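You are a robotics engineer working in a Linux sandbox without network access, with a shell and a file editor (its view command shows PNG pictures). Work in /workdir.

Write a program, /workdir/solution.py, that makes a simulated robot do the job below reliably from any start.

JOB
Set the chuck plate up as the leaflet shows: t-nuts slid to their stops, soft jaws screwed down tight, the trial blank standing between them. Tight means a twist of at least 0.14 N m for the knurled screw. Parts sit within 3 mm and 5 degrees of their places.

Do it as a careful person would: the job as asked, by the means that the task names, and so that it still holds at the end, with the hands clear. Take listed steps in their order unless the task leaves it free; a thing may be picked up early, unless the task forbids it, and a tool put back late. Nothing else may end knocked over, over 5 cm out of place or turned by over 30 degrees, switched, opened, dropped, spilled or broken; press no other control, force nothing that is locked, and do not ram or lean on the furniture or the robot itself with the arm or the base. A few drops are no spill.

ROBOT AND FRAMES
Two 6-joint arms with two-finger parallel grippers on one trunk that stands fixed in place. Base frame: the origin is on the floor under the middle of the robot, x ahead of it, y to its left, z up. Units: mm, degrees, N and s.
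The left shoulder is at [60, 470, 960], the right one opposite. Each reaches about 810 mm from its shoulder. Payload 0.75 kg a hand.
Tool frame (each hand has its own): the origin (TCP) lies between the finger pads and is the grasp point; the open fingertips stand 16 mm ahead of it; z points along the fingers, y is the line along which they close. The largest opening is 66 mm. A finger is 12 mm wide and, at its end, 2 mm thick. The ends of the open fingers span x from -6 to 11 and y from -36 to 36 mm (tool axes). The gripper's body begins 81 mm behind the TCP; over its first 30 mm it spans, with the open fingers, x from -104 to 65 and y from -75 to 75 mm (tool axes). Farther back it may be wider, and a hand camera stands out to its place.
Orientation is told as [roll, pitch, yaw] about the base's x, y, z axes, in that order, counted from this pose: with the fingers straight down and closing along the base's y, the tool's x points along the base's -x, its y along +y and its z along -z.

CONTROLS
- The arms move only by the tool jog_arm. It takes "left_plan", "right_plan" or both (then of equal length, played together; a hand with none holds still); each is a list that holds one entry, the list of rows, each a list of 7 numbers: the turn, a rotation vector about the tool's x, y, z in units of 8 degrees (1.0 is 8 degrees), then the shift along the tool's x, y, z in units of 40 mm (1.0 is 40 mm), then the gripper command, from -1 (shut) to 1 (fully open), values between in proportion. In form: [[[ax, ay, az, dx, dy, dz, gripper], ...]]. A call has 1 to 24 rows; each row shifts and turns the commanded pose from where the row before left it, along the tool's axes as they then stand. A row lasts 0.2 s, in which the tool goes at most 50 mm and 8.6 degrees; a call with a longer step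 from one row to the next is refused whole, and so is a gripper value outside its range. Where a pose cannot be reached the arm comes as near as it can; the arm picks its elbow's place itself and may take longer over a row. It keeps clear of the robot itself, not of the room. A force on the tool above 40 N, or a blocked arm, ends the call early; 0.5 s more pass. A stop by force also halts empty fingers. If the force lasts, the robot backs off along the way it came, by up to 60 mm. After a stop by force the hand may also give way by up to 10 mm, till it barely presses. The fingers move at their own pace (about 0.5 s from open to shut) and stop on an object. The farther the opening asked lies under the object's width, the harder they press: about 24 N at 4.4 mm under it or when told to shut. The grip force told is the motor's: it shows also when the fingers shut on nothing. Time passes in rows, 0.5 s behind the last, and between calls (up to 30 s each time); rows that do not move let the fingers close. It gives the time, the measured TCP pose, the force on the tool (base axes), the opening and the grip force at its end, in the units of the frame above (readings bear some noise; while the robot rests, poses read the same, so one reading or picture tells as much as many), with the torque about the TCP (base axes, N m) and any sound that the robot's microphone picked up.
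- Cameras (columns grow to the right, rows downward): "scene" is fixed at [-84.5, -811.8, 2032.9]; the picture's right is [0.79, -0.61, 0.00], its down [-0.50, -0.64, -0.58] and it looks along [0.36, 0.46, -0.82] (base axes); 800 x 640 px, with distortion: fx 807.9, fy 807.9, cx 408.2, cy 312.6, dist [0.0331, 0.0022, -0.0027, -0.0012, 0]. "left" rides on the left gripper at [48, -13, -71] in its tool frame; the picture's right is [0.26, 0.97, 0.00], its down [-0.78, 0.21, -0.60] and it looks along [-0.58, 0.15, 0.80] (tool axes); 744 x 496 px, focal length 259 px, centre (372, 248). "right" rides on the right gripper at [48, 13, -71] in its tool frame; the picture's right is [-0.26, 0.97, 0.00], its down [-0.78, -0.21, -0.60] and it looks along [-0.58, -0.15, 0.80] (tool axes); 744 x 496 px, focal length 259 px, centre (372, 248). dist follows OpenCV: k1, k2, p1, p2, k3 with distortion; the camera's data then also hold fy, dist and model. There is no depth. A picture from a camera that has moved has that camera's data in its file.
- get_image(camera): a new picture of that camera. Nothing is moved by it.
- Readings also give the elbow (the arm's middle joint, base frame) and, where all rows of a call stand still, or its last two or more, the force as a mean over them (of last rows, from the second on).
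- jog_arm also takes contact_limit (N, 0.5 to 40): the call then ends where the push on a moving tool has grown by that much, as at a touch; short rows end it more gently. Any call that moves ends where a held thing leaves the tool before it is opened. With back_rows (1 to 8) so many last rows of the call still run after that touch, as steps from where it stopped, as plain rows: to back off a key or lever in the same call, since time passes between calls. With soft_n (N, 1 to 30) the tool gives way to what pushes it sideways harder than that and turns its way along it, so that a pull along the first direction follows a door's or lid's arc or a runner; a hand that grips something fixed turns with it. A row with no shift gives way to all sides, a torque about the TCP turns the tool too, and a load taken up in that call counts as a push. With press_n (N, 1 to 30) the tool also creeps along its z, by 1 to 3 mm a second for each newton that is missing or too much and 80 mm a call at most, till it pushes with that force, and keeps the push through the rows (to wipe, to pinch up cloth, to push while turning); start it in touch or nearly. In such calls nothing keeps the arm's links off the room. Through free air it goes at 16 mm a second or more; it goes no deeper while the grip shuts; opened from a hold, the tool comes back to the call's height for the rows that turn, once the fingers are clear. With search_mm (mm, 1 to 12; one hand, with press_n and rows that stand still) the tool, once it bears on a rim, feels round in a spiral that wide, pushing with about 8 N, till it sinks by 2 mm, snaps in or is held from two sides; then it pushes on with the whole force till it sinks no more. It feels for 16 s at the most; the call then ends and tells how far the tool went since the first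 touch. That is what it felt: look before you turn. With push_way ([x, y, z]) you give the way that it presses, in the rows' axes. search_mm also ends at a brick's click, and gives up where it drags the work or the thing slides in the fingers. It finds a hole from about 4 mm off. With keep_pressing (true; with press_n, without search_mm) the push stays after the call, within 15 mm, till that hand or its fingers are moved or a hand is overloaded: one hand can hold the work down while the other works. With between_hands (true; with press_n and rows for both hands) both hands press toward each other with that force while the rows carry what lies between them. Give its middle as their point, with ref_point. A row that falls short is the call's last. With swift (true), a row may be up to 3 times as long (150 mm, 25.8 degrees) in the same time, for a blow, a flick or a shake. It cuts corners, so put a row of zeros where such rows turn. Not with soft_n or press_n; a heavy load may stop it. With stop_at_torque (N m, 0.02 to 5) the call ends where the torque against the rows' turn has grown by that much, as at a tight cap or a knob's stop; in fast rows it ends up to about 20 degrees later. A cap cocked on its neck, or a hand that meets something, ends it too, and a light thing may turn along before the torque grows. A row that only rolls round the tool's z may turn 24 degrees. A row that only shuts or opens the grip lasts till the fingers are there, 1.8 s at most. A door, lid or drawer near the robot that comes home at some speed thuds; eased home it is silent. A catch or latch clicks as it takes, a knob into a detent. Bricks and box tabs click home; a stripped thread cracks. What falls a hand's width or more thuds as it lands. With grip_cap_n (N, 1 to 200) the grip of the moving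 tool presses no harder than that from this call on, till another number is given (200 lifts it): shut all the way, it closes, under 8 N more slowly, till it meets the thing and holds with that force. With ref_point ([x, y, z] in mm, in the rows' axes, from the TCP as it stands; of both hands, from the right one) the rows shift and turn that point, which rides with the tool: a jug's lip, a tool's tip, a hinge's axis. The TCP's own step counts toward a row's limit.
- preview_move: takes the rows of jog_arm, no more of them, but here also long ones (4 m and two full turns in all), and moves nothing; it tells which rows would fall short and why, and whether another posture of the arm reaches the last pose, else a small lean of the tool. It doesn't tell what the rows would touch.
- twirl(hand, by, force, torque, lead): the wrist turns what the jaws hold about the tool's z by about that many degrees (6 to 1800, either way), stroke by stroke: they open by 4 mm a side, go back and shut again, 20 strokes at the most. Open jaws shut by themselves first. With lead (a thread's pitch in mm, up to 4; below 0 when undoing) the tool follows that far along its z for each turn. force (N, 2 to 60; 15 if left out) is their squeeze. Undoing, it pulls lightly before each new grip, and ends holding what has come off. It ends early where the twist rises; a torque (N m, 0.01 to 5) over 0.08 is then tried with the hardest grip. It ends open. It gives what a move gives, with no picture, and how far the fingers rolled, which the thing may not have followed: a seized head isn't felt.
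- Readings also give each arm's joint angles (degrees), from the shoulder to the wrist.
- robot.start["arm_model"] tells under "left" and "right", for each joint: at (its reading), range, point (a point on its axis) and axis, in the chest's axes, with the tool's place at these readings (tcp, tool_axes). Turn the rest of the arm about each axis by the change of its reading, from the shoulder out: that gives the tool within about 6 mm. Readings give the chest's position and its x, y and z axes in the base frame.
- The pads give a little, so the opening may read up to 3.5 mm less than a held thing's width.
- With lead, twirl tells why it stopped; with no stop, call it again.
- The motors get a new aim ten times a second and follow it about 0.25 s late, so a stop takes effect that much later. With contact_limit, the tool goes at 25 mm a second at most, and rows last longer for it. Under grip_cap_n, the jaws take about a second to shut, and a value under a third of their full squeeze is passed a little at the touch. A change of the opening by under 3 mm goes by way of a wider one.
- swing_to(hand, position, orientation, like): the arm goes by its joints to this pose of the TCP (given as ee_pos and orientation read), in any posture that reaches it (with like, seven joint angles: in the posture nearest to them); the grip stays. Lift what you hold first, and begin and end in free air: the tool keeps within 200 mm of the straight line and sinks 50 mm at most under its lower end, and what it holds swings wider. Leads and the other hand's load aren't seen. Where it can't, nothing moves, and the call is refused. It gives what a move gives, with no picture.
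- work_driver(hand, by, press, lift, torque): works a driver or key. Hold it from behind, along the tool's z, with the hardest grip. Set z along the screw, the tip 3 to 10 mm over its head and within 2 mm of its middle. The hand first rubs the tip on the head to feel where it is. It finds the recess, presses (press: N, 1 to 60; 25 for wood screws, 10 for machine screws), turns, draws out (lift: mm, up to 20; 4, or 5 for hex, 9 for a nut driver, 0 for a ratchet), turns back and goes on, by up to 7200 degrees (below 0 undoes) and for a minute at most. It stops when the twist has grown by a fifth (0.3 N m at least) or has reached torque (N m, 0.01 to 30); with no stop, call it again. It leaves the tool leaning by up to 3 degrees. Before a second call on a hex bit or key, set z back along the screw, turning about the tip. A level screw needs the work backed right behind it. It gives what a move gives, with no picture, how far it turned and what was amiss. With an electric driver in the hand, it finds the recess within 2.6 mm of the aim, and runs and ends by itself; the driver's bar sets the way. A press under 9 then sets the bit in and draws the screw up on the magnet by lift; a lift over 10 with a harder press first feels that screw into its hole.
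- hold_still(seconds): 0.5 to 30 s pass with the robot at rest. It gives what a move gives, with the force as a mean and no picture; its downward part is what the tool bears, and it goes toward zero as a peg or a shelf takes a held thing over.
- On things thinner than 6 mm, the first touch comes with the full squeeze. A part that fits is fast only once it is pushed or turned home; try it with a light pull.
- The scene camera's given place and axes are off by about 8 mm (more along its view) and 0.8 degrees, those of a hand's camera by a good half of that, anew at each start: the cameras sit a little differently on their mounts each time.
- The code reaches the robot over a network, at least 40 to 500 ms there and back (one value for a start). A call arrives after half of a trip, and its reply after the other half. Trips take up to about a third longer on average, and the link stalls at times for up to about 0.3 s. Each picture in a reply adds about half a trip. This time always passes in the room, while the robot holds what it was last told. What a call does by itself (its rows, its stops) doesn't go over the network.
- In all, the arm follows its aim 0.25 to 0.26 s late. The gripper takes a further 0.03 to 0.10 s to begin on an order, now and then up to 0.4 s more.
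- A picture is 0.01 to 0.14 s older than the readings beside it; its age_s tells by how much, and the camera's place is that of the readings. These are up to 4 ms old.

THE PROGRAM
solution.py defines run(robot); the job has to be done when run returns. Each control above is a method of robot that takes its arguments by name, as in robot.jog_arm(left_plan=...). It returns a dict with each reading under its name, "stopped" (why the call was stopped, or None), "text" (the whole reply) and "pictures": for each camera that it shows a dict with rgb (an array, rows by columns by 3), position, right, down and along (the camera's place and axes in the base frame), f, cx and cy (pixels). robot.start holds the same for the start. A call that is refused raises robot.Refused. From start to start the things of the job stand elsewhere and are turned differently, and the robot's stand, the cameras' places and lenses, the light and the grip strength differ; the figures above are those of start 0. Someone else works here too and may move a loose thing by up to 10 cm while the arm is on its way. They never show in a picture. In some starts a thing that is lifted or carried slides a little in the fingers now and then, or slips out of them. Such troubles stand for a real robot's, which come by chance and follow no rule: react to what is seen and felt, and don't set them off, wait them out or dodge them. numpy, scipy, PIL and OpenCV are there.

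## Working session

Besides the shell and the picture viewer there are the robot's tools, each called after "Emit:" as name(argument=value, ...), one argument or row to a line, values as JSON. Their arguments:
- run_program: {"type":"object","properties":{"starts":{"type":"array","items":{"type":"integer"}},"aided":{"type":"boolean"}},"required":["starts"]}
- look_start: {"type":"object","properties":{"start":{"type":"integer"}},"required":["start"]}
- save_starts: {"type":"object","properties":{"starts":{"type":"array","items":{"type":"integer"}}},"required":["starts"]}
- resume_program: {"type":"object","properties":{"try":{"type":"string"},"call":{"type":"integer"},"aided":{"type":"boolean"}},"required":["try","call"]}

Start 0 reads:
time: 0.0
left_ee_pos: [377.1, 179.3, 993.9]
left_orientation: [0.5, 0.5, -0.2]
left_wrist_force: [-0.4, 0.4, 0.2]
left_torque: [-0.01, -0.01, 0.0]
left_finger_gap: 66.0
left_grasp_force: 0.0
left_joint angles: [42.5, 15.1, 0.0, 82.7, 0.0, 83.0, 42.3]
left_elbow: [160.0, 377.9, 1234.0]
right_ee_pos: [319.7, -723.3, 1060.6]
right_orientation: [1.2, 1.1, -0.1]
right_wrist_force: [0.2, -0.3, -0.1]
right_torque: [0.01, -0.02, 0.01]
right_finger_gap: 66.0
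right_grasp_force: 0.1
right_joint angles: [-44.3, 1.8, 0.0, 87.8, 0.0, 92.1, -44.2]
right_elbow: [109.0, -517.9, 1258.1]
chest position: [-0.0, -0.1, 959.9]
chest axes: [[1.0, 0.0, 0.0], [0.0, 1.0, 0.0], [0.0, 0.0, 1.0]]
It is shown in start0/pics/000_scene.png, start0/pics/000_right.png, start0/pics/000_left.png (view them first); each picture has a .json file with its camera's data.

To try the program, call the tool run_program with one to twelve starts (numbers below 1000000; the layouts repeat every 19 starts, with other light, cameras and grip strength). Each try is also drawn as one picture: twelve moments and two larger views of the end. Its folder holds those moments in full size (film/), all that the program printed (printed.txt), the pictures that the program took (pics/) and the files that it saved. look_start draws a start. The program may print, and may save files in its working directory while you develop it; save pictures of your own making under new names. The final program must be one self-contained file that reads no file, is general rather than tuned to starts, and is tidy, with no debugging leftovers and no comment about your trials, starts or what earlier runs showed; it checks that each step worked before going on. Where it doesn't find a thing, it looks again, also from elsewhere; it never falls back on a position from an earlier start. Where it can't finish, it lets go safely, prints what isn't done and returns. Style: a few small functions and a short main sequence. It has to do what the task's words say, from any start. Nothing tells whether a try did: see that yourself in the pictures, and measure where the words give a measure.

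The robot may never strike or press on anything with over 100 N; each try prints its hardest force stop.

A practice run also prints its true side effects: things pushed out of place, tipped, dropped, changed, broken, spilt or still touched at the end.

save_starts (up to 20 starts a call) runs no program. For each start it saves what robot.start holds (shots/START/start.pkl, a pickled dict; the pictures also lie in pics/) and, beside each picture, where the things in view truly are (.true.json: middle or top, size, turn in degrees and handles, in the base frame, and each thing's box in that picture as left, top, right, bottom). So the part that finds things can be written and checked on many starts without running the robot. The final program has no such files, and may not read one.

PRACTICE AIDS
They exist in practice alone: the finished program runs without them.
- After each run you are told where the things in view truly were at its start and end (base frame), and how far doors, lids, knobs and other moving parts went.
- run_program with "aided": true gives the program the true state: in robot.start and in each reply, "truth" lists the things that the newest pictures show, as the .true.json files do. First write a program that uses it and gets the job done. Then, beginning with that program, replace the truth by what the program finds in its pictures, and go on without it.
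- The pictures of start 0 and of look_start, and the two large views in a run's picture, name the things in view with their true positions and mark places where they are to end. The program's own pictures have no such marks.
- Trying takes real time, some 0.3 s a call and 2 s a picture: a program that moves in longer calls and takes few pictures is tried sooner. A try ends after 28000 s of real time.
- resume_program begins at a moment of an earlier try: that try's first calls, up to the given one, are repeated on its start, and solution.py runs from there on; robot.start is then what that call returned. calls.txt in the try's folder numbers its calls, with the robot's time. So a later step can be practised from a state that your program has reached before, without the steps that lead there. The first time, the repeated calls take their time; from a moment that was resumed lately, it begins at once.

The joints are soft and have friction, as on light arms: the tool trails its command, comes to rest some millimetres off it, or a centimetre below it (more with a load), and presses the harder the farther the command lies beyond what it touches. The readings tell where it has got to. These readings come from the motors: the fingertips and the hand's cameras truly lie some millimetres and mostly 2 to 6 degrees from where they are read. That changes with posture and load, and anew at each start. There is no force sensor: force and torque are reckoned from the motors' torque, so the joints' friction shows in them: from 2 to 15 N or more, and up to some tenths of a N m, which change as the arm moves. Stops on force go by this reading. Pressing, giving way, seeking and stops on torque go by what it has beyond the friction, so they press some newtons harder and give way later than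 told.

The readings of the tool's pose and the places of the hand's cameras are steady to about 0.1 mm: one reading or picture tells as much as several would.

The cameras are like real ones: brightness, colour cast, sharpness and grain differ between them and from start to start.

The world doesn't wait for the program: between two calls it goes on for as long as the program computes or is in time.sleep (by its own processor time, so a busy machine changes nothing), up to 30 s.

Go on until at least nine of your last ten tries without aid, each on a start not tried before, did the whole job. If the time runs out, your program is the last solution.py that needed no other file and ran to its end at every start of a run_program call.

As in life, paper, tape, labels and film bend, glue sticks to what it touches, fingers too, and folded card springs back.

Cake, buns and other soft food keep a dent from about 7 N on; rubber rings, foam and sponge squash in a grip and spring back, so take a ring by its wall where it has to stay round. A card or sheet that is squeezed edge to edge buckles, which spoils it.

```bash
cd /workdir; ls -laR . | head -50; for f in start0/pics/*.json; do echo $f; cat $f; echo; done; nproc; free -g; python3 -V
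```

```text
.:
total 16
drwxr-xr-x  4 agent agent 4096 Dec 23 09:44 .
drwxr-xr-x 22 root  root  4096 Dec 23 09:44 ..
drwxr-xr-x  2 agent agent 4096 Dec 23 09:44 pics
drwxr-xr-x  3 agent agent 4096 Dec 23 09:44 start0

./pics:
total 8
drwxr-xr-x 2 agent agent 4096 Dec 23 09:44 .
drwxr-xr-x 4 agent agent 4096 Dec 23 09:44 ..

./start0:
total 12
drwxr-xr-x 3 agent agent 4096 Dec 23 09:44 .
drwxr-xr-x 4 agent agent 4096 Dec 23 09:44 ..
drwxr-xr-x 2 agent agent 4096 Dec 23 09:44 pics

./start0/pics:
total 1612
drwxr-xr-x 2 agent agent   4096 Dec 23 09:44 .
drwxr-xr-x 3 agent agent   4096 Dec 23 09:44 ..
-rw-r--r-- 1 agent agent    195 Jan  1  1970 000_left.json
-rw-r--r-- 1 agent agent 478034 Jan  1  1970 000_left.png
-rw-r--r-- 1 agent agent    197 Jan  1  1970 000_right.json
-rw-r--r-- 1 agent agent 386838 Jan  1  1970 000_right.png
-rw-r--r-- 1 agent agent    273 Jan  1  1970 000_scene.json
-rw-r--r-- 1 agent agent 758824 Jan  1  1970 000_scene.png
start0/pics/000_left.json
{"position": [330.4, 167.1, 1065.2], "right": [-0.2535, 0.9673, 0.0104], "down": [0.7823, 0.1987, 0.5903], "along": [0.569, 0.1577, -0.8071], "f": 259.3, "cx": 372.0, "cy": 248.0, "age_s": 0.075}
start0/pics/000_right.json
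{"position": [273.2, -711.8, 1133.0], "right": [0.2583, 0.966, 0.0138], "down": [0.7869, -0.2187, 0.5771], "along": [0.5604, -0.1383, -0.8166], "f": 259.3, "cx": 372.0, "cy": 248.0, "age_s": 0.078}
start0/pics/000_scene.json
{"position": [-84.5, -811.8, 2032.9], "right": [0.7886, -0.6149, 0.0], "down": [-0.5013, -0.643, -0.5789], "along": [0.356, 0.4566, -0.8154], "f": 807.9, "cx": 408.2, "cy": 312.6, "fy": 807.9, "dist": [0.0331, 0.0022, -0.0027, -0.0012, 0], "model": "radial", "age_s": 0.08}
2
               total        used        free      shared  buff/cache   available
Mem:               3           0           3           0           0           3
Swap:              0           0           0
Python 3.13.15
```

View /workdir/start0/pics/000_scene.png

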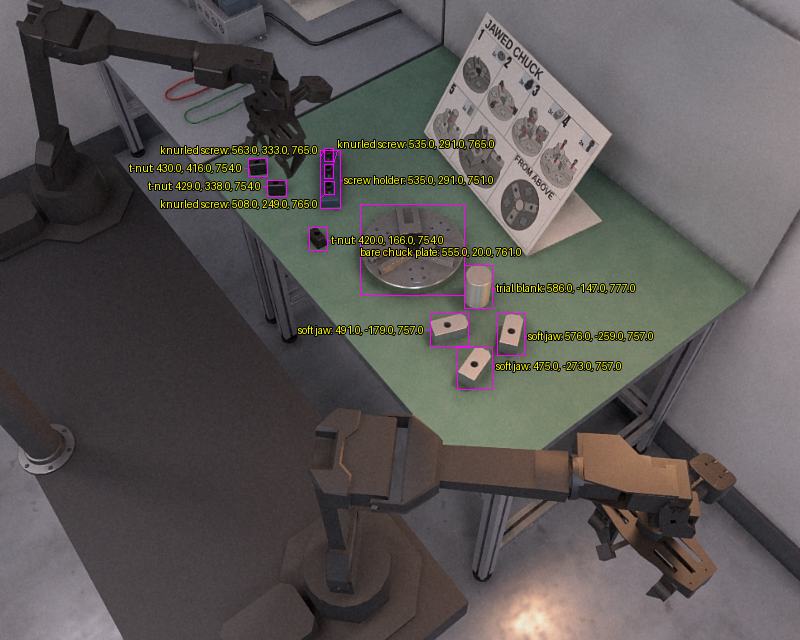

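View /workdir/start0/pics/000_right.png

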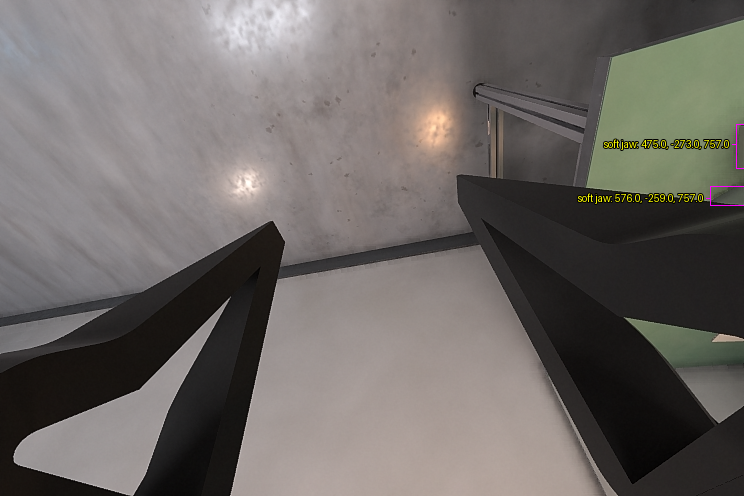

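View /workdir/start0/pics/000_left.png

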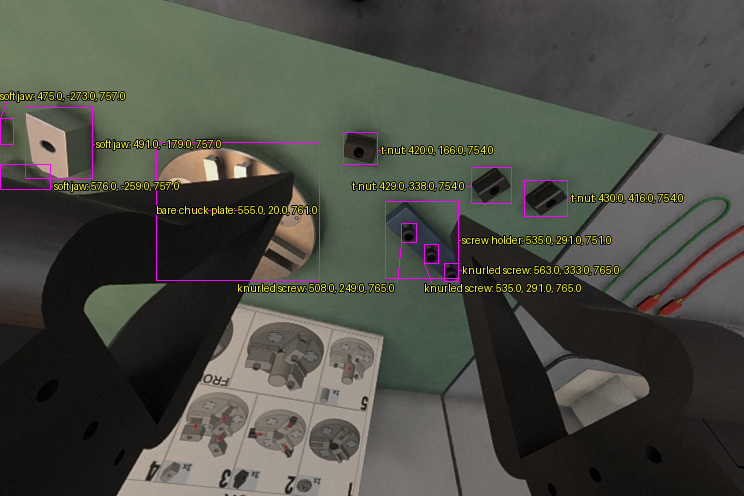

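Emit:
save_starts(
  starts=[0,1,2,3,4,5,6,7,8,9,10,11,12,13,14,15,16,17,18],
)

```text
shots/0: start.pkl, pics/000_scene.true.json, pics/000_right.true.json, pics/000_left.true.json
shots/1: start.pkl, pics/000_scene.true.json, pics/000_right.true.json, pics/000_left.true.json
shots/2: start.pkl, pics/000_scene.true.json, pics/000_right.true.json, pics/000_left.true.json
shots/3: start.pkl, pics/000_scene.true.json, pics/000_right.true.json, pics/000_left.true.json
shots/4: start.pkl, pics/000_scene.true.json, pics/000_right.true.json, pics/000_left.true.json
shots/5: start.pkl, pics/000_scene.true.json, pics/000_right.true.json, pics/000_left.true.json
shots/6: start.pkl, pics/000_scene.true.json, pics/000_right.true.json, pics/000_left.true.json
shots/7: start.pkl, pics/000_scene.true.json, pics/000_right.true.json, pics/000_left.true.json
shots/8: start.pkl, pics/000_scene.true.json, pics/000_right.true.json, pics/000_left.true.json
shots/9: start.pkl, pics/000_scene.true.json, pics/000_right.true.json, pics/000_left.true.json
shots/10: start.pkl, pics/000_scene.true.json, pics/000_right.true.json, pics/000_left.true.json
shots/11: start.pkl, pics/000_scene.true.json, pics/000_right.true.json, pics/000_left.true.json
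shots/12: start.pkl, pics/000_scene.true.json, pics/000_right.true.json, pics/000_left.true.json
shots/13: start.pkl, pics/000_scene.true.json, pics/000_right.true.json, pics/000_left.true.json
shots/14: start.pkl, pics/000_scene.true.json, pics/000_right.true.json, pics/000_left.true.json
shots/15: start.pkl, pics/000_scene.true.json, pics/000_right.true.json, pics/000_left.true.json
shots/16: start.pkl, pics/000_scene.true.json, pics/000_right.true.json, pics/000_left.true.json
shots/17: start.pkl, pics/000_scene.true.json, pics/000_right.true.json, pics/000_left.true.json
shots/18: start.pkl, pics/000_scene.true.json, pics/000_right.true.json, pics/000_left.true.json
```

```bash
cd /workdir; ls -R shots/0; cat shots/0/pics/000_scene.true.json; echo; python3 -c "
import pickle
s=pickle.load(open('shots/0/start.pkl','rb'))
for k,v in s.items():
    if k=='pictures':
        for c,p in v.items(): print(c,{a:(b.shape if hasattr(b,'shape') else b) for a,b in p.items()})
    else: print(k,':',v)
"; pip list 2>/dev/null
```

```text
shots/0:
pics
start.pkl

shots/0/pics:
000_left.json
000_left.png
000_left.true.json
000_right.json
000_right.png
000_right.true.json
000_scene.json
000_scene.png
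000_scene.true.json
{"time_s": 0.0, "things": [{"name": "bare chuck plate", "centre": [555.0, 20.0, 761.0], "size": [212.0, 211.0, 42.0], "yaw": 180.0, "tilt": 0, "foot_top_z": [740.0, 782.0], "box": [360, 204, 464, 295]}, {"name": "t-nut", "centre": [430.0, 416.0, 754.0], "size": [36.0, 26.0, 28.0], "yaw": -29.0, "tilt": 0, "foot_top_z": [740.0, 768.0], "box": [248, 158, 267, 176]}, {"name": "soft jaw", "centre": [491.0, -179.0, 757.0], "size": [70.0, 35.0, 34.0], "yaw": 159.0, "tilt": 0, "foot_top_z": [740.0, 774.0], "box": [430, 313, 468, 346]}, {"name": "t-nut", "centre": [429.0, 338.0, 754.0], "size": [36.0, 26.0, 28.0], "yaw": -36.0, "tilt": 0, "foot_top_z": [740.0, 768.0], "box": [267, 180, 286, 196]}, {"name": "soft jaw", "centre": [576.0, -259.0, 757.0], "size": [70.0, 35.0, 34.0], "yaw": -142.0, "tilt": 0, "foot_top_z": [740.0, 774.0], "box": [497, 313, 524, 355]}, {"name": "t-nut", "centre": [420.0, 166.0, 754.0], "size": [36.0, 26.0, 28.0], "yaw": -92.0, "tilt": 0, "foot_top_z": [740.0, 768.0], "box": [309, 227, 327, 250]}, {"name": "soft jaw", "centre": [475.0, -273.0, 757.0], "size": [70.0, 35.0, 34.0], "yaw": -161.0, "tilt": 0, "foot_top_z": [740.0, 774.0], "box": [457, 347, 492, 389]}, {"name": "trial blank", "centre": [586.0, -147.0, 777.0], "size": [50.0, 50.0, 75.0], "yaw": 58.0, "tilt": 0, "foot_top_z": [740.0, 815.0], "box": [464, 265, 492, 308]}, {"name": "knurled screw", "centre": [563.0, 333.0, 765.0], "size": [19.0, 19.0, 41.0], "yaw": -124.0, "tilt": 0, "foot_top_z": [745.0, 786.0], "box": [324, 148, 333, 161]}, {"name": "knurled screw", "centre": [535.0, 291.0, 765.0], "size": [19.0, 19.0, 41.0], "yaw": -124.0, "tilt": 0, "foot_top_z": [745.0, 786.0], "box": [324, 164, 333, 178]}, {"name": "knurled screw", "centre": [508.0, 249.0, 765.0], "size":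 [19.0, 19.0, 41.0], "yaw": -124.0, "tilt": 0, "foot_top_z": [745.0, 786.0], "box": [324, 181, 334, 194]}, {"name": "screw holder", "centre": [535.0, 291.0, 751.0], "size": [150.0, 40.0, 22.0], "yaw": -124.0, "tilt": 0, "foot_top_z": [740.0, 762.0], "box": [320, 150, 340, 208]}]}
stopped : None
text : time: 0.0
left_ee_pos: [377.1, 179.3, 993.9]
left_orientation: [0.5, 0.5, -0.2]
left_wrist_force: [-0.4, 0.4, 0.2]
left_torque: [-0.01, -0.01, 0.0]
left_finger_gap: 66.0
left_grasp_force: 0.0
left_joint angles: [42.5, 15.1, 0.0, 82.7, 0.0, 83.0, 42.3]
left_elbow: [160.0, 377.9, 1234.0]
right_ee_pos: [319.7, -723.3, 1060.6]
right_orientation: [1.2, 1.1, -0.1]
right_wrist_force: [0.2, -0.3, -0.1]
right_torque: [0.01, -0.02, 0.01]
right_finger_gap: 66.0
right_grasp_force: 0.1
right_joint angles: [-44.3, 1.8, 0.0, 87.8, 0.0, 92.1, -44.2]
right_elbow: [109.0, -517.9, 1258.1]
chest position: [-0.0, -0.1, 959.9]
chest axes: [[1.0, 0.0, 0.0], [0.0, 1.0, 0.0], [0.0, 0.0, 1.0]]
time : 0.0
left_ee_pos : [377.1, 179.3, 993.9]
left_orientation : [0.5, 0.5, -0.2]
left_wrist_force : [-0.4, 0.4, 0.2]
left_torque : [-0.01, -0.01, 0.0]
left_finger_gap : 66.0
left_grasp_force : 0.0
left_joint angles : [42.5, 15.1, 0.0, 82.7, 0.0, 83.0, 42.3]
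left_elbow : [160.0, 377.9, 1234.0]
right_ee_pos : [319.7, -723.3, 1060.6]
right_orientation : [1.2, 1.1, -0.1]
right_wrist_force : [0.2, -0.3, -0.1]
right_torque : [0.01, -0.02, 0.01]
right_finger_gap : 66.0
right_grasp_force : 0.1
right_joint angles : [-44.3, 1.8, 0.0, 87.8, 0.0, 92.1, -44.2]
right_elbow : [109.0, -517.9, 1258.1]
chest position : [-0.0, -0.1, 959.9]
chest axes : [[1.0, 0.0, 0.0], [0.0, 1.0, 0.0], [0.0, 0.0, 1.0]]
scene {'position': (3,), 'right': (3,), 'down': (3,), 'along': (3,), 'f': 807.9, 'cx': 408.2, 'cy': 312.6, 'fy': 807.9, 'dist': (5,), 'model': 'radial', 'age_s': 0.08, 'rgb': (640, 800, 3)}
right {'position': (3,), 'right': (3,), 'down': (3,), 'along': (3,), 'f': 259.3, 'cx': 372.0, 'cy': 248.0, 'age_s': 0.078, 'rgb': (496, 744, 3)}
left {'position': (3,), 'right': (3,), 'down': (3,), 'along': (3,), 'f': 259.3, 'cx': 372.0, 'cy': 248.0, 'age_s': 0.075, 'rgb': (496, 744, 3)}
arm_model : {'left': {'at': [42.51, 15.09, 0.0, 82.66, 0.02, 83.03, 42.29], 'range': [[-175.0, 175.0], [-104.0, 70.0], [0.0, 0.0], [2.0, 178.0], [-175.0, 175.0], [-105.0, 126.0], [-175.0, 175.0]], 'point': [[60.0, 470.0, -48.1], [60.0, 470.0, 0.0], [60.0, 470.0, 0.0], [160.0, 378.4, 274.1], [306.1, 244.5, 247.2], [379.1, 177.5, 233.7], [378.0, 178.5, 129.0]], 'axis': [[0.0, 0.0, -1.0], [0.6757, 0.7372, 0.0], [0.0, 0.0, 0.0], [0.6757, 0.7372, 0.0], [-0.7305, 0.6695, 0.1348], [0.6757, 0.7372, -0.0003], [0.0102, -0.009, 0.9999]], 'slides': [False, False, False, False, False, False, False], 'tcp': [377.1, 179.3, 34.0], 'tool_axes': [[-1.0, 0.0029, 0.0095], [0.003, 1.0, 0.009], [-0.0094, 0.009, -0.9999]]}, 'right': {'at': [-44.29, 1.76, 0.0, 87.82, 0.03, 92.05, -44.2], 'range': [[-175.0, 175.0], [-104.0, 70.0], [0.0, 0.0], [2.0, 178.0], [-175.0, 175.0], [-105.0, 126.0], [-175.0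, 175.0]], 'point': [[60.0, -470.0, -48.0], [60.0, -470.0, 0.0], [60.0, -470.0, 0.0], [109.2, -518.0, 298.0], [252.4, -657.7, 299.5], [323.9, -727.5, 300.2], [321.8, -725.4, 195.5]], 'axis': [[0.0, 0.0, 1.0], [0.6983, 0.7158, 0.0], [0.0, 0.0, 0.0], [0.6983, 0.7158, 0.0], [0.7158, -0.6983, 0.0072], [0.6983, 0.7158, 0.0005], [-0.0201, 0.0204, -0.9996]], 'slides': [False, False, False, False, False, False, False], 'tcp': [320.0, -723.4, 100.5], 'tool_axes': [[-0.9998, 0.0023, 0.0194], [0.0027, 0.9998, 0.0203], [-0.0193, 0.0204, -0.9996]]}}
```

```bash
cd /workdir; python3 -c "
import json
for s in range(19):
    t=json.load(open(f'shots/{s}/pics/000_scene.true.json'))
    import pickle
    st=pickle.load(open(f'shots/{s}/start.pkl','rb'))
    print('---',s, st['pictures']['scene']['position'], st['left_ee_pos'], st['right_ee_pos'], st['chest position'], st['arm_model']['left']['point'][1], st['arm_model']['right']['point'][1])
    for th in sorted(t['things'],key=lambda t:t['name']): print('  ',th['name'],th['centre'],th['size'],th['yaw'],th['foot_top_z'])
" | head -300; python3 -c "
import cv2,scipy,numpy,PIL;print(cv2.__version__,scipy.__version__,numpy.__version__,PIL.__version__)"; python3 -c "import matplotlib"; python3 -c "import mujoco"; which gcc g++
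```

```text
--- 0 [ -84.5 -811.8 2032.9] [377.1, 179.3, 993.9] [319.7, -723.3, 1060.6] [-0.0, -0.1, 959.9] [60.0, 470.0, 0.0] [60.0, -470.0, 0.0]
   bare chuck plate [555.0, 20.0, 761.0] [212.0, 211.0, 42.0] 180.0 [740.0, 782.0]
   knurled screw [563.0, 333.0, 765.0] [19.0, 19.0, 41.0] -124.0 [745.0, 786.0]
   knurled screw [535.0, 291.0, 765.0] [19.0, 19.0, 41.0] -124.0 [745.0, 786.0]
   knurled screw [508.0, 249.0, 765.0] [19.0, 19.0, 41.0] -124.0 [745.0, 786.0]
   screw holder [535.0, 291.0, 751.0] [150.0, 40.0, 22.0] -124.0 [740.0, 762.0]
   soft jaw [491.0, -179.0, 757.0] [70.0, 35.0, 34.0] 159.0 [740.0, 774.0]
   soft jaw [576.0, -259.0, 757.0] [70.0, 35.0, 34.0] -142.0 [740.0, 774.0]
   soft jaw [475.0, -273.0, 757.0] [70.0, 35.0, 34.0] -161.0 [740.0, 774.0]
   t-nut [430.0, 416.0, 754.0] [36.0, 26.0, 28.0] -29.0 [740.0, 768.0]
   t-nut [429.0, 338.0, 754.0] [36.0, 26.0, 28.0] -36.0 [740.0, 768.0]
   t-nut [420.0, 166.0, 754.0] [36.0, 26.0, 28.0] -92.0 [740.0, 768.0]
   trial blank [586.0, -147.0, 777.0] [50.0, 50.0, 75.0] 58.0 [740.0, 815.0]
--- 1 [ -74.5 1112.  2103.1] [413.7, 300.4, 1039.0] [347.6, -56.5, 1024.0] [-0.2, -0.0, 960.2] [60.0, 470.0, 0.0] [60.0, -470.0, 0.0]
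   bare chuck plate [536.0, 123.0, 761.0] [212.0, 211.0, 42.0] 0.0 [740.0, 782.0]
   knurled screw [553.0, 484.0, 765.0] [19.0, 19.0, 41.0] -109.0 [745.0, 786.0]
   knurled screw [537.0, 436.0, 765.0] [19.0, 19.0, 41.0] -109.0 [745.0, 786.0]
   knurled screw [521.0, 389.0, 765.0] [19.0, 19.0, 41.0] -109.0 [745.0, 786.0]
   screw holder [537.0, 436.0, 751.0] [150.0, 40.0, 22.0] -109.0 [740.0, 762.0]
   soft jaw [422.0, -101.0, 757.0] [70.0, 35.0, 34.0] 172.0 [740.0, 774.0]
   soft jaw [560.0, -183.0, 757.0] [70.0, 35.0, 34.0] 179.0 [740.0, 774.0]
   soft jaw [471.0, -220.0, 757.0] [70.0, 35.0, 34.0] 19.0 [740.0, 774.0]
   t-nut [380.0, 445.0, 754.0] [36.0, 26.0, 28.0] -14.0 [740.0, 768.0]
   t-nut [456.0, 441.0, 754.0] [36.0, 26.0, 28.0] 13.0 [740.0, 768.0]
   t-nut [461.0, 276.0, 754.0] [36.0, 26.0, 28.0] 15.0 [740.0, 768.0]
   trial blank [644.0, -141.0, 777.0] [50.0, 50.0, 75.0] 104.0 [740.0, 815.0]
--- 2 [  28.5 1073.2 1597.3] [380.3, 170.0, 993.6] [280.2, -69.1, 1046.4] [0.0, -0.1, 960.0] [60.0, 470.0, 0.0] [60.0, -470.0, 0.0]
   bare chuck plate [458.0, 85.0, 761.0] [212.0, 211.0, 42.0] 180.0 [740.0, 782.0]
   knurled screw [564.0, 345.0, 765.0] [19.0, 19.0, 41.0] -98.0 [745.0, 786.0]
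   knurled screw [557.0, 295.0, 765.0] [19.0, 19.0, 41.0] -98.0 [745.0, 786.0]
   knurled screw [550.0, 246.0, 765.0] [19.0, 19.0, 41.0] -98.0 [745.0, 786.0]
   leaflet [734.0, 41.0, 873.0] [420.0, 193.0, 265.0] -98.0 [740.0, 1005.0]
   screw holder [557.0, 295.0, 751.0] [150.0, 40.0, 22.0] -98.0 [740.0, 762.0]
   soft jaw [297.0, -22.0, 757.0] [70.0, 35.0, 34.0] -170.0 [740.0, 774.0]
   soft jaw [311.0, -187.0, 757.0] [70.0, 35.0, 34.0] -179.0 [740.0, 774.0]
   soft jaw [437.0, -292.0, 757.0] [70.0, 35.0, 34.0] -149.0 [740.0, 774.0]
   t-nut [405.0, 462.0, 754.0] [36.0, 26.0, 28.0] -32.0 [740.0, 768.0]
   t-nut [279.0, 383.0, 754.0] [36.0, 26.0, 28.0] 157.0 [740.0, 768.0]
   t-nut [351.0, 287.0, 754.0] [36.0, 26.0, 28.0] 0.0 [740.0, 768.0]
   trial blank [553.0, -153.0, 777.0] [50.0, 50.0, 75.0] -156.0 [740.0, 815.0]
--- 3 [ 169.6 -725.9 1395.5] [388.6, 324.5, 1009.6] [280.3, -66.3, 1066.9] [0.0, -0.0, 960.0] [60.0, 470.0, 0.0] [60.0, -470.0, 0.0]
   bare chuck plate [447.0, 160.0, 761.0] [212.0, 211.0, 42.0] -17.0 [740.0, 782.0]
   knurled screw [491.0, 450.0, 765.0] [19.0, 19.0, 41.0] -90.0 [745.0, 786.0]
   knurled screw [491.0, 400.0, 765.0] [19.0, 19.0, 41.0] -90.0 [745.0, 786.0]
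   knurled screw [492.0, 350.0, 765.0] [19.0, 19.0, 41.0] -90.0 [745.0, 786.0]
   leaflet [753.0, 219.0, 873.0] [420.0, 193.0, 265.0] -76.0 [740.0, 1005.0]
   screw holder [491.0, 400.0, 751.0] [150.0, 40.0, 22.0] -90.0 [740.0, 762.0]
   soft jaw [395.0, -26.0, 757.0] [70.0, 35.0, 34.0] 157.0 [740.0, 774.0]
   soft jaw [401.0, -152.0, 757.0] [70.0, 35.0, 34.0] -154.0 [740.0, 774.0]
   soft jaw [337.0, -276.0, 757.0] [70.0, 35.0, 34.0] 145.0 [740.0, 774.0]
   t-nut [341.0, 447.0, 754.0] [36.0, 26.0, 28.0] -48.0 [740.0, 768.0]
   t-nut [346.0, 385.0, 754.0] [36.0, 26.0, 28.0] -30.0 [740.0, 768.0]
   t-nut [406.0, 391.0, 754.0] [36.0, 26.0, 28.0] -9.0 [740.0, 768.0]
   trial blank [506.0, -34.0, 777.0] [50.0, 50.0, 75.0] 77.0 [740.0, 815.0]
--- 4 [-159.4  721.1 1860.9] [344.9, 70.1, 1004.0] [348.4, -231.0, 1083.9] [-0.0, 0.0, 960.0] [60.0, 470.0, 0.0] [60.0, -470.0, 0.0]
   bare chuck plate [492.0, -9.0, 761.0] [212.0, 211.0, 42.0] -59.0 [740.0, 782.0]
   knurled screw [596.0, 281.0, 765.0] [19.0, 19.0, 41.0] -117.0 [745.0, 786.0]
   knurled screw [574.0, 237.0, 765.0] [19.0, 19.0, 41.0] -117.0 [745.0, 786.0]
   knurled screw [551.0, 192.0, 765.0] [19.0, 19.0, 41.0] -117.0 [745.0, 786.0]
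   screw holder [574.0, 237.0, 751.0] [150.0, 40.0, 22.0] -117.0 [740.0, 762.0]
   soft jaw [496.0, -245.0, 757.0] [70.0, 35.0, 34.0] 13.0 [740.0, 774.0]
   soft jaw [333.0, -244.0, 757.0] [70.0, 35.0, 34.0] -178.0 [740.0, 774.0]
   soft jaw [342.0, -312.0, 757.0] [70.0, 35.0, 34.0] -168.0 [740.0, 774.0]
   t-nut [422.0, 395.0, 754.0] [36.0, 26.0, 28.0] 28.0 [740.0, 768.0]
   t-nut [429.0, 322.0, 754.0] [36.0, 26.0, 28.0] -5.0 [740.0, 768.0]
   t-nut [357.0, 239.0, 754.0] [36.0, 26.0, 28.0] -84.0 [740.0, 768.0]
   trial blank [604.0, -257.0, 777.0] [50.0, 50.0, 75.0] -19.0 [740.0, 815.0]
--- 5 [-313.9  950.4 2138.4] [409.2, 267.1, 985.1] [399.1, -116.9, 959.0] [-0.2, -0.1, 960.2] [60.0, 470.0, 0.0] [60.0, -470.0, 0.0]
   bare chuck plate [453.0, 91.0, 761.0] [212.0, 211.0, 42.0] -59.0 [740.0, 782.0]
   knurled screw [469.0, 401.0, 765.0] [19.0, 19.0, 41.0] -92.0 [745.0, 786.0]
   knurled screw [468.0, 352.0, 765.0] [19.0, 19.0, 41.0] -92.0 [745.0, 786.0]
   knurled screw [466.0, 302.0, 765.0] [19.0, 19.0, 41.0] -92.0 [745.0, 786.0]
   leaflet [783.0, -22.0, 873.0] [420.0, 193.0, 265.0] -81.0 [740.0, 1005.0]
   screw holder [468.0, 352.0, 751.0] [150.0, 40.0, 22.0] -92.0 [740.0, 762.0]
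   soft jaw [344.0, -128.0, 757.0] [70.0, 35.0, 34.0] 143.0 [740.0, 774.0]
   soft jaw [448.0, -191.0, 757.0] [70.0, 35.0, 34.0] 121.0 [740.0, 774.0]
   soft jaw [345.0, -292.0, 757.0] [70.0, 35.0, 34.0] -173.0 [740.0, 774.0]
   t-nut [407.0, 292.0, 754.0] [36.0, 26.0, 28.0] 31.0 [740.0, 768.0]
   t-nut [293.0, 377.0, 754.0] [36.0, 26.0, 28.0] 65.0 [740.0, 768.0]
   t-nut [332.0, 282.0, 754.0] [36.0, 26.0, 28.0] -10.0 [740.0, 768.0]
   trial blank [554.0, -128.0, 777.0] [50.0, 50.0, 75.0] -97.0 [740.0, 815.0]
--- 6 [-140.9  942.4 2163.1] [359.6, 211.1, 1014.0] [340.9, -89.3, 1032.7] [0.1, -0.3, 960.1] [60.0, 470.0, 0.0] [60.0, -470.0, 0.0]
   bare chuck plate [503.0, 58.0, 761.0] [212.0, 211.0, 42.0] 37.0 [740.0, 782.0]
   knurled screw [503.0, 412.0, 765.0] [19.0, 19.0, 41.0] -120.0 [745.0, 786.0]
   knurled screw [478.0, 368.0, 765.0] [19.0, 19.0, 41.0] -120.0 [745.0, 786.0]
   knurled screw [453.0, 325.0, 765.0] [19.0, 19.0, 41.0] -120.0 [745.0, 786.0]
   screw holder [478.0, 368.0, 751.0] [150.0, 40.0, 22.0] -120.0 [740.0, 762.0]
   soft jaw [377.0, -136.0, 757.0] [70.0, 35.0, 34.0] -169.0 [740.0, 774.0]
   soft jaw [402.0, -232.0, 757.0] [70.0, 35.0, 34.0] -179.0 [740.0, 774.0]
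   soft jaw [512.0, -232.0, 757.0] [70.0, 35.0, 34.0] 161.0 [740.0, 774.0]
   t-nut [360.0, 427.0, 754.0] [36.0, 26.0, 28.0] 145.0 [740.0, 768.0]
   t-nut [439.0, 241.0, 754.0] [36.0, 26.0, 28.0] 26.0 [740.0, 768.0]
   t-nut [357.0, 268.0, 754.0] [36.0, 26.0, 28.0] -10.0 [740.0, 768.0]
   trial blank [494.0, -150.0, 777.0] [50.0, 50.0, 75.0] -161.0 [740.0, 815.0]
--- 7 [  68.3 1287.7 1951.8] [371.2, 190.8, 1015.9] [278.3, -74.4, 1039.3] [0.1, 0.0, 960.0] [60.0, 470.0, 0.0] [60.0, -470.0, 0.0]
   bare chuck plate [455.0, 70.0, 761.0] [212.0, 211.0, 42.0] 180.0 [740.0, 782.0]
   knurled screw [523.0, 353.0, 765.0] [19.0, 19.0, 41.0] -105.0 [745.0, 786.0]
   knurled screw [510.0, 305.0, 765.0] [19.0, 19.0, 41.0] -105.0 [745.0, 786.0]
   knurled screw [496.0, 256.0, 765.0] [19.0, 19.0, 41.0] -105.0 [745.0, 786.0]
   screw holder [510.0, 305.0, 751.0] [150.0, 40.0, 22.0] -105.0 [740.0, 762.0]
   soft jaw [314.0, -79.0, 757.0] [70.0, 35.0, 34.0] -162.0 [740.0, 774.0]
   soft jaw [452.0, -85.0, 757.0] [70.0, 35.0, 34.0] 156.0 [740.0, 774.0]
   soft jaw [457.0, -172.0, 757.0] [70.0, 35.0, 34.0] 165.0 [740.0, 774.0]
   t-nut [394.0, 337.0, 754.0] [36.0, 26.0, 28.0] -23.0 [740.0, 768.0]
   t-nut [430.0, 426.0, 754.0] [36.0, 26.0, 28.0] 141.0 [740.0, 768.0]
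   t-nut [306.0, 221.0, 754.0] [36.0, 26.0, 28.0] 27.0 [740.0, 768.0]
   trial blank [586.0, -102.0, 777.0] [50.0, 50.0, 75.0] 118.0 [740.0, 815.0]
--- 8 [ 240.3  751.6 1456.1] [357.6, 216.0, 1017.0] [338.7, -96.1, 1002.8] [-0.0, -0.1, 960.0] [60.0, 470.0, 0.0] [60.0, -470.0, 0.0]
   bare chuck plate [555.0, 70.0, 761.0] [212.0, 211.0, 42.0] 180.0 [740.0, 782.0]
   knurled screw [651.0, 359.0, 765.0] [19.0, 19.0, 41.0] -119.0 [745.0, 786.0]
   knurled screw [627.0, 315.0, 765.0] [19.0, 19.0, 41.0] -119.0 [745.0, 786.0]
   knurled screw [602.0, 272.0, 765.0] [19.0, 19.0, 41.0] -119.0 [745.0, 786.0]
   screw holder [627.0, 315.0, 751.0] [150.0, 40.0, 22.0] -119.0 [740.0, 762.0]
   soft jaw [414.0, -99.0, 757.0] [70.0, 35.0, 34.0] -156.0 [740.0, 774.0]
   soft jaw [569.0, -268.0, 757.0] [70.0, 35.0, 34.0] -159.0 [740.0, 774.0]
   soft jaw [396.0, -207.0, 757.0] [70.0, 35.0, 34.0] 174.0 [740.0, 774.0]
   t-nut [400.0, 438.0, 754.0] [36.0, 26.0, 28.0] -2.0 [740.0, 768.0]
   t-nut [414.0, 348.0, 754.0] [36.0, 26.0, 28.0] 2.0 [740.0, 768.0]
   t-nut [521.0, 336.0, 754.0] [36.0, 26.0, 28.0] -52.0 [740.0, 768.0]
   trial blank [583.0, -96.0, 777.0] [50.0, 50.0, 75.0] 6.0 [740.0, 815.0]
--- 9 [ 148.9  836.1 1669.7] [258.6, 772.4, 995.7] [283.8, -51.2, 1049.0] [0.1, 0.2, 959.9] [60.0, 470.0, 0.0] [60.0, -470.0, 0.0]
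   bare chuck plate [555.0, 170.0, 761.0] [212.0, 211.0, 42.0] 180.0 [740.0, 782.0]
   green plug [621.0, 781.0, 746.0] [15.0, 13.0, 50.0] -90.0 [740.0, 753.0]
   green plug [621.0, 829.0, 746.0] [15.0, 13.0, 50.0] -90.0 [740.0, 753.0]
4.12.0 1.16.1 2.3.5 12.3.0Traceback (most recent call last):
  File "<string>", line 8, in <module>
    for th in sorted(t['things'],key=lambda t:t['name']): print('  ',th['name'],th['centre'],th['size'],th['yaw'],th['foot_top_z'])
                                                                                             ~~^^^^^^^^
KeyError: 'size'
Traceback (most recent call last):
  File "<string>", line 1, in <module>
    import matplotlib
ModuleNotFoundError: No module named 'matplotlib'
which: no gcc in (/usr/local/sbin:/usr/local/bin:/usr/sbin:/usr/bin:/sbin:/bin)
which: no g++ in (/usr/local/sbin:/usr/local/bin:/usr/sbin:/usr/bin:/sbin:/bin)
```

```bash
cd /workdir; mkdir -p v; python3 -c "
import pickle,cv2,numpy as np
ims=[pickle.load(open(f'shots/{s}/start.pkl','rb'))['pictures']['scene']['rgb'] for s in range(19)]
print([i.shape for i in ims])
for k in range(0,19,4):
    g=[cv2.resize(i,(800,640)) for i in ims[k:k+4]]
    while len(g)<4:g.append(g[0]*0)
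    cv2.imwrite(f'v/sc{k}.jpg',np.vstack([np.hstack(g[:2]),np.hstack(g[2:])])[...,::-1])
"
```

```text
[(640, 800, 3), (640, 800, 3), (640, 800, 3), (640, 800, 3), (640, 800, 3), (640, 800, 3), (640, 800, 3), (640, 800, 3), (640, 800, 3), (640, 800, 3), (640, 800, 3), (640, 800, 3), (640, 800, 3), (640, 800, 3), (640, 800, 3), (640, 800, 3), (640, 800, 3), (640, 800, 3), (640, 800, 3)]
```

```bash
cd /workdir; python3 -c "
import json,pickle
for s in range(9,19):
    t=json.load(open(f'shots/{s}/pics/000_scene.true.json'))
    st=pickle.load(open(f'shots/{s}/start.pkl','rb'))
    print('---',s, st['pictures']['scene']['position'], st['left_ee_pos'], st['right_ee_pos'])
    d={}
    for th in t['things']: d.setdefault(th['name'],[]).append((*[int(v) for v in th.get('centre',[0,0])[:2]],th.get('yaw')))
    for k in sorted(d): print('  ',k,d[k])
"
```

```text
--- 9 [ 148.9  836.1 1669.7] [258.6, 772.4, 995.7] [283.8, -51.2, 1049.0]
   bare chuck plate [(555, 170, 180.0)]
   green plug [(621, 781, -90.0), (621, 829, -90.0)]
   green sensor lead [(483, 805, None)]
   knurled screw [(601, 471, -74.0), (615, 423, -74.0), (629, 375, -74.0)]
   red plug [(581, 876, -90.0)]
   soft jaw [(395, 37, 167.0), (551, -94, 176.0), (511, -203, 22.0)]
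   t-nut [(508, 525, -36.0), (408, 313, -17.0), (497, 414, -124.0)]
   trial blank [(542, -9, 117.0)]
--- 10 [-584.1 1274.5 1890.8] [331.4, 711.5, 1069.5] [379.3, -172.9, 984.0]
   bare chuck plate [(510, 33, -19.0)]
   green plug [(571, 729, -90.0), (571, 681, -90.0)]
   green sensor lead [(433, 705, None)]
   knurled screw [(551, 330, -101.0), (541, 281, -101.0), (532, 232, -101.0)]
   red plug [(531, 776, -90.0)]
   soft jaw [(377, -149, 166.0), (352, -231, -169.0), (451, -326, -162.0)]
   t-nut [(457, 383, 9.0), (324, 366, -36.0), (460, 279, -56.0)]
   trial blank [(494, -150, 98.0)]
--- 11 [-111.   798.5 1746. ] [262.9, 120.3, 1071.8] [316.1, -155.9, 1054.5]
   bare chuck plate [(455, 20, 180.0)]
   knurled screw [(450, 367, -54.0), (479, 327, -54.0), (509, 287, -54.0)]
   screw holder [(479, 327, -54.0)]
   soft jaw [(373, -185, -143.0), (346, -270, 155.0), (488, -369, -153.0)]
   t-nut [(346, 367, -22.0), (274, 269, -2.0), (349, 263, -135.0)]
   trial blank [(532, -213, 59.0)]
--- 12 [ -23.9 1130.  2143.8] [318.0, 154.2, 1064.7] [278.6, -71.5, 1074.2]
   bare chuck plate [(455, 70, 180.0)]
   knurled screw [(482, 390, -63.0), (505, 345, -63.0), (527, 300, -63.0)]
   screw holder [(505, 345, -63.0)]
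   soft jaw [(462, -175, -19.0), (438, -96, 166.0), (299, -258, -149.0)]
   t-nut [(323, 448, 106.0), (273, 285, -23.0), (420, 307, 105.0)]
   trial blank [(586, -164, -114.0)]
--- 13 [ -585.1 -1296.3  2195.6] [315.4, 160.4, 1042.4] [392.6, -137.7, 959.7]
   bare chuck plate [(461, 103, -42.0)]
   knurled screw [(513, 400, -117.0), (490, 356, -117.0), (468, 311, -117.0)]
   screw holder [(490, 356, -117.0)]
   soft jaw [(398, -103, 169.0), (400, -170, 178.0), (472, -272, 147.0)]
   t-nut [(338, 447, -15.0), (317, 385, -17.0), (374, 386, -103.0)]
   trial blank [(490, -107, -69.0)]
--- 14 [ 322.6 -672.2 1399.1] [366.4, 277.2, 1019.7] [334.5, -110.1, 998.1]
   bare chuck plate [(541, 147, 113.0)]
   knurled screw [(604, 444, -89.0), (606, 394, -89.0), (607, 344, -89.0)]
   screw holder [(606, 394, -89.0)]
   soft jaw [(446, -84, 163.0), (561, -218, -173.0), (405, -229, 145.0)]
   t-nut [(514, 361, 5.0), (446, 443, -14.0), (434, 345, -5.0)]
   trial blank [(667, -170, -22.0)]
--- 15 [ 253.5 -438.3 1613.7] [362.4, 208.5, 1043.7] [268.6, -105.7, 1064.4]
   bare chuck plate [(505, 70, 180.0)]
   knurled screw [(511, 441, -112.0), (492, 394, -112.0), (473, 348, -112.0)]
   screw holder [(492, 394, -112.0)]
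   soft jaw [(353, -51, 94.0), (458, -213, 13.0), (509, -277, 177.0)]
   t-nut [(368, 433, -33.0), (343, 354, 13.0), (343, 175, 177.0)]
   trial blank [(530, -138, 83.0)]
--- 16 [ 139.   820.8 1519.3] [318.0, 153.1, 1021.9] [330.5, -122.7, 993.8]
   bare chuck plate [(441, 106, -104.0)]
   knurled screw [(426, 384, -84.0), (431, 334, -84.0), (436, 284, -84.0)]
   screw holder [(431, 334, -84.0)]
   soft jaw [(442, -87, -18.0), (303, -179, -173.0), (314, -276, 157.0)]
   t-nut [(403, 509, 2.0), (334, 438, 26.0), (342, 282, 19.0)]
   trial blank [(558, -138, 104.0)]
--- 17 [ 306.9  748.9 1389.4] [334.7, 111.3, 1019.3] [324.0, -139.2, 1011.3]
   bare chuck plate [(405, 20, 180.0)]
   knurled screw [(475, 334, -64.0), (498, 289, -64.0), (520, 245, -64.0)]
   leaflet [(735, 106, -97.0)]
   screw holder [(498, 289, -64.0)]
   soft jaw [(421, -222, -103.0), (318, -199, 2.0), (294, -309, -167.0)]
   t-nut [(341, 238, 5.0), (331, 162, 10.0), (271, 231, -8.0)]
   trial blank [(523, -192, 105.0)]
--- 18 [  -8.1 -876.4 2165.4] [344.8, 236.3, 1061.4] [342.8, -81.6, 1014.7]
   bare chuck plate [(555, 120, 180.0)]
   knurled screw [(546, 493, -86.0), (550, 443, -86.0), (554, 393, -86.0)]
   screw holder [(550, 443, -86.0)]
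   soft jaw [(402, -41, 37.0), (478, -176, 176.0), (550, -254, -159.0)]
   t-nut [(475, 468, -15.0), (478, 298, -106.0), (395, 208, 30.0)]
   trial blank [(571, -51, 59.0)]
```

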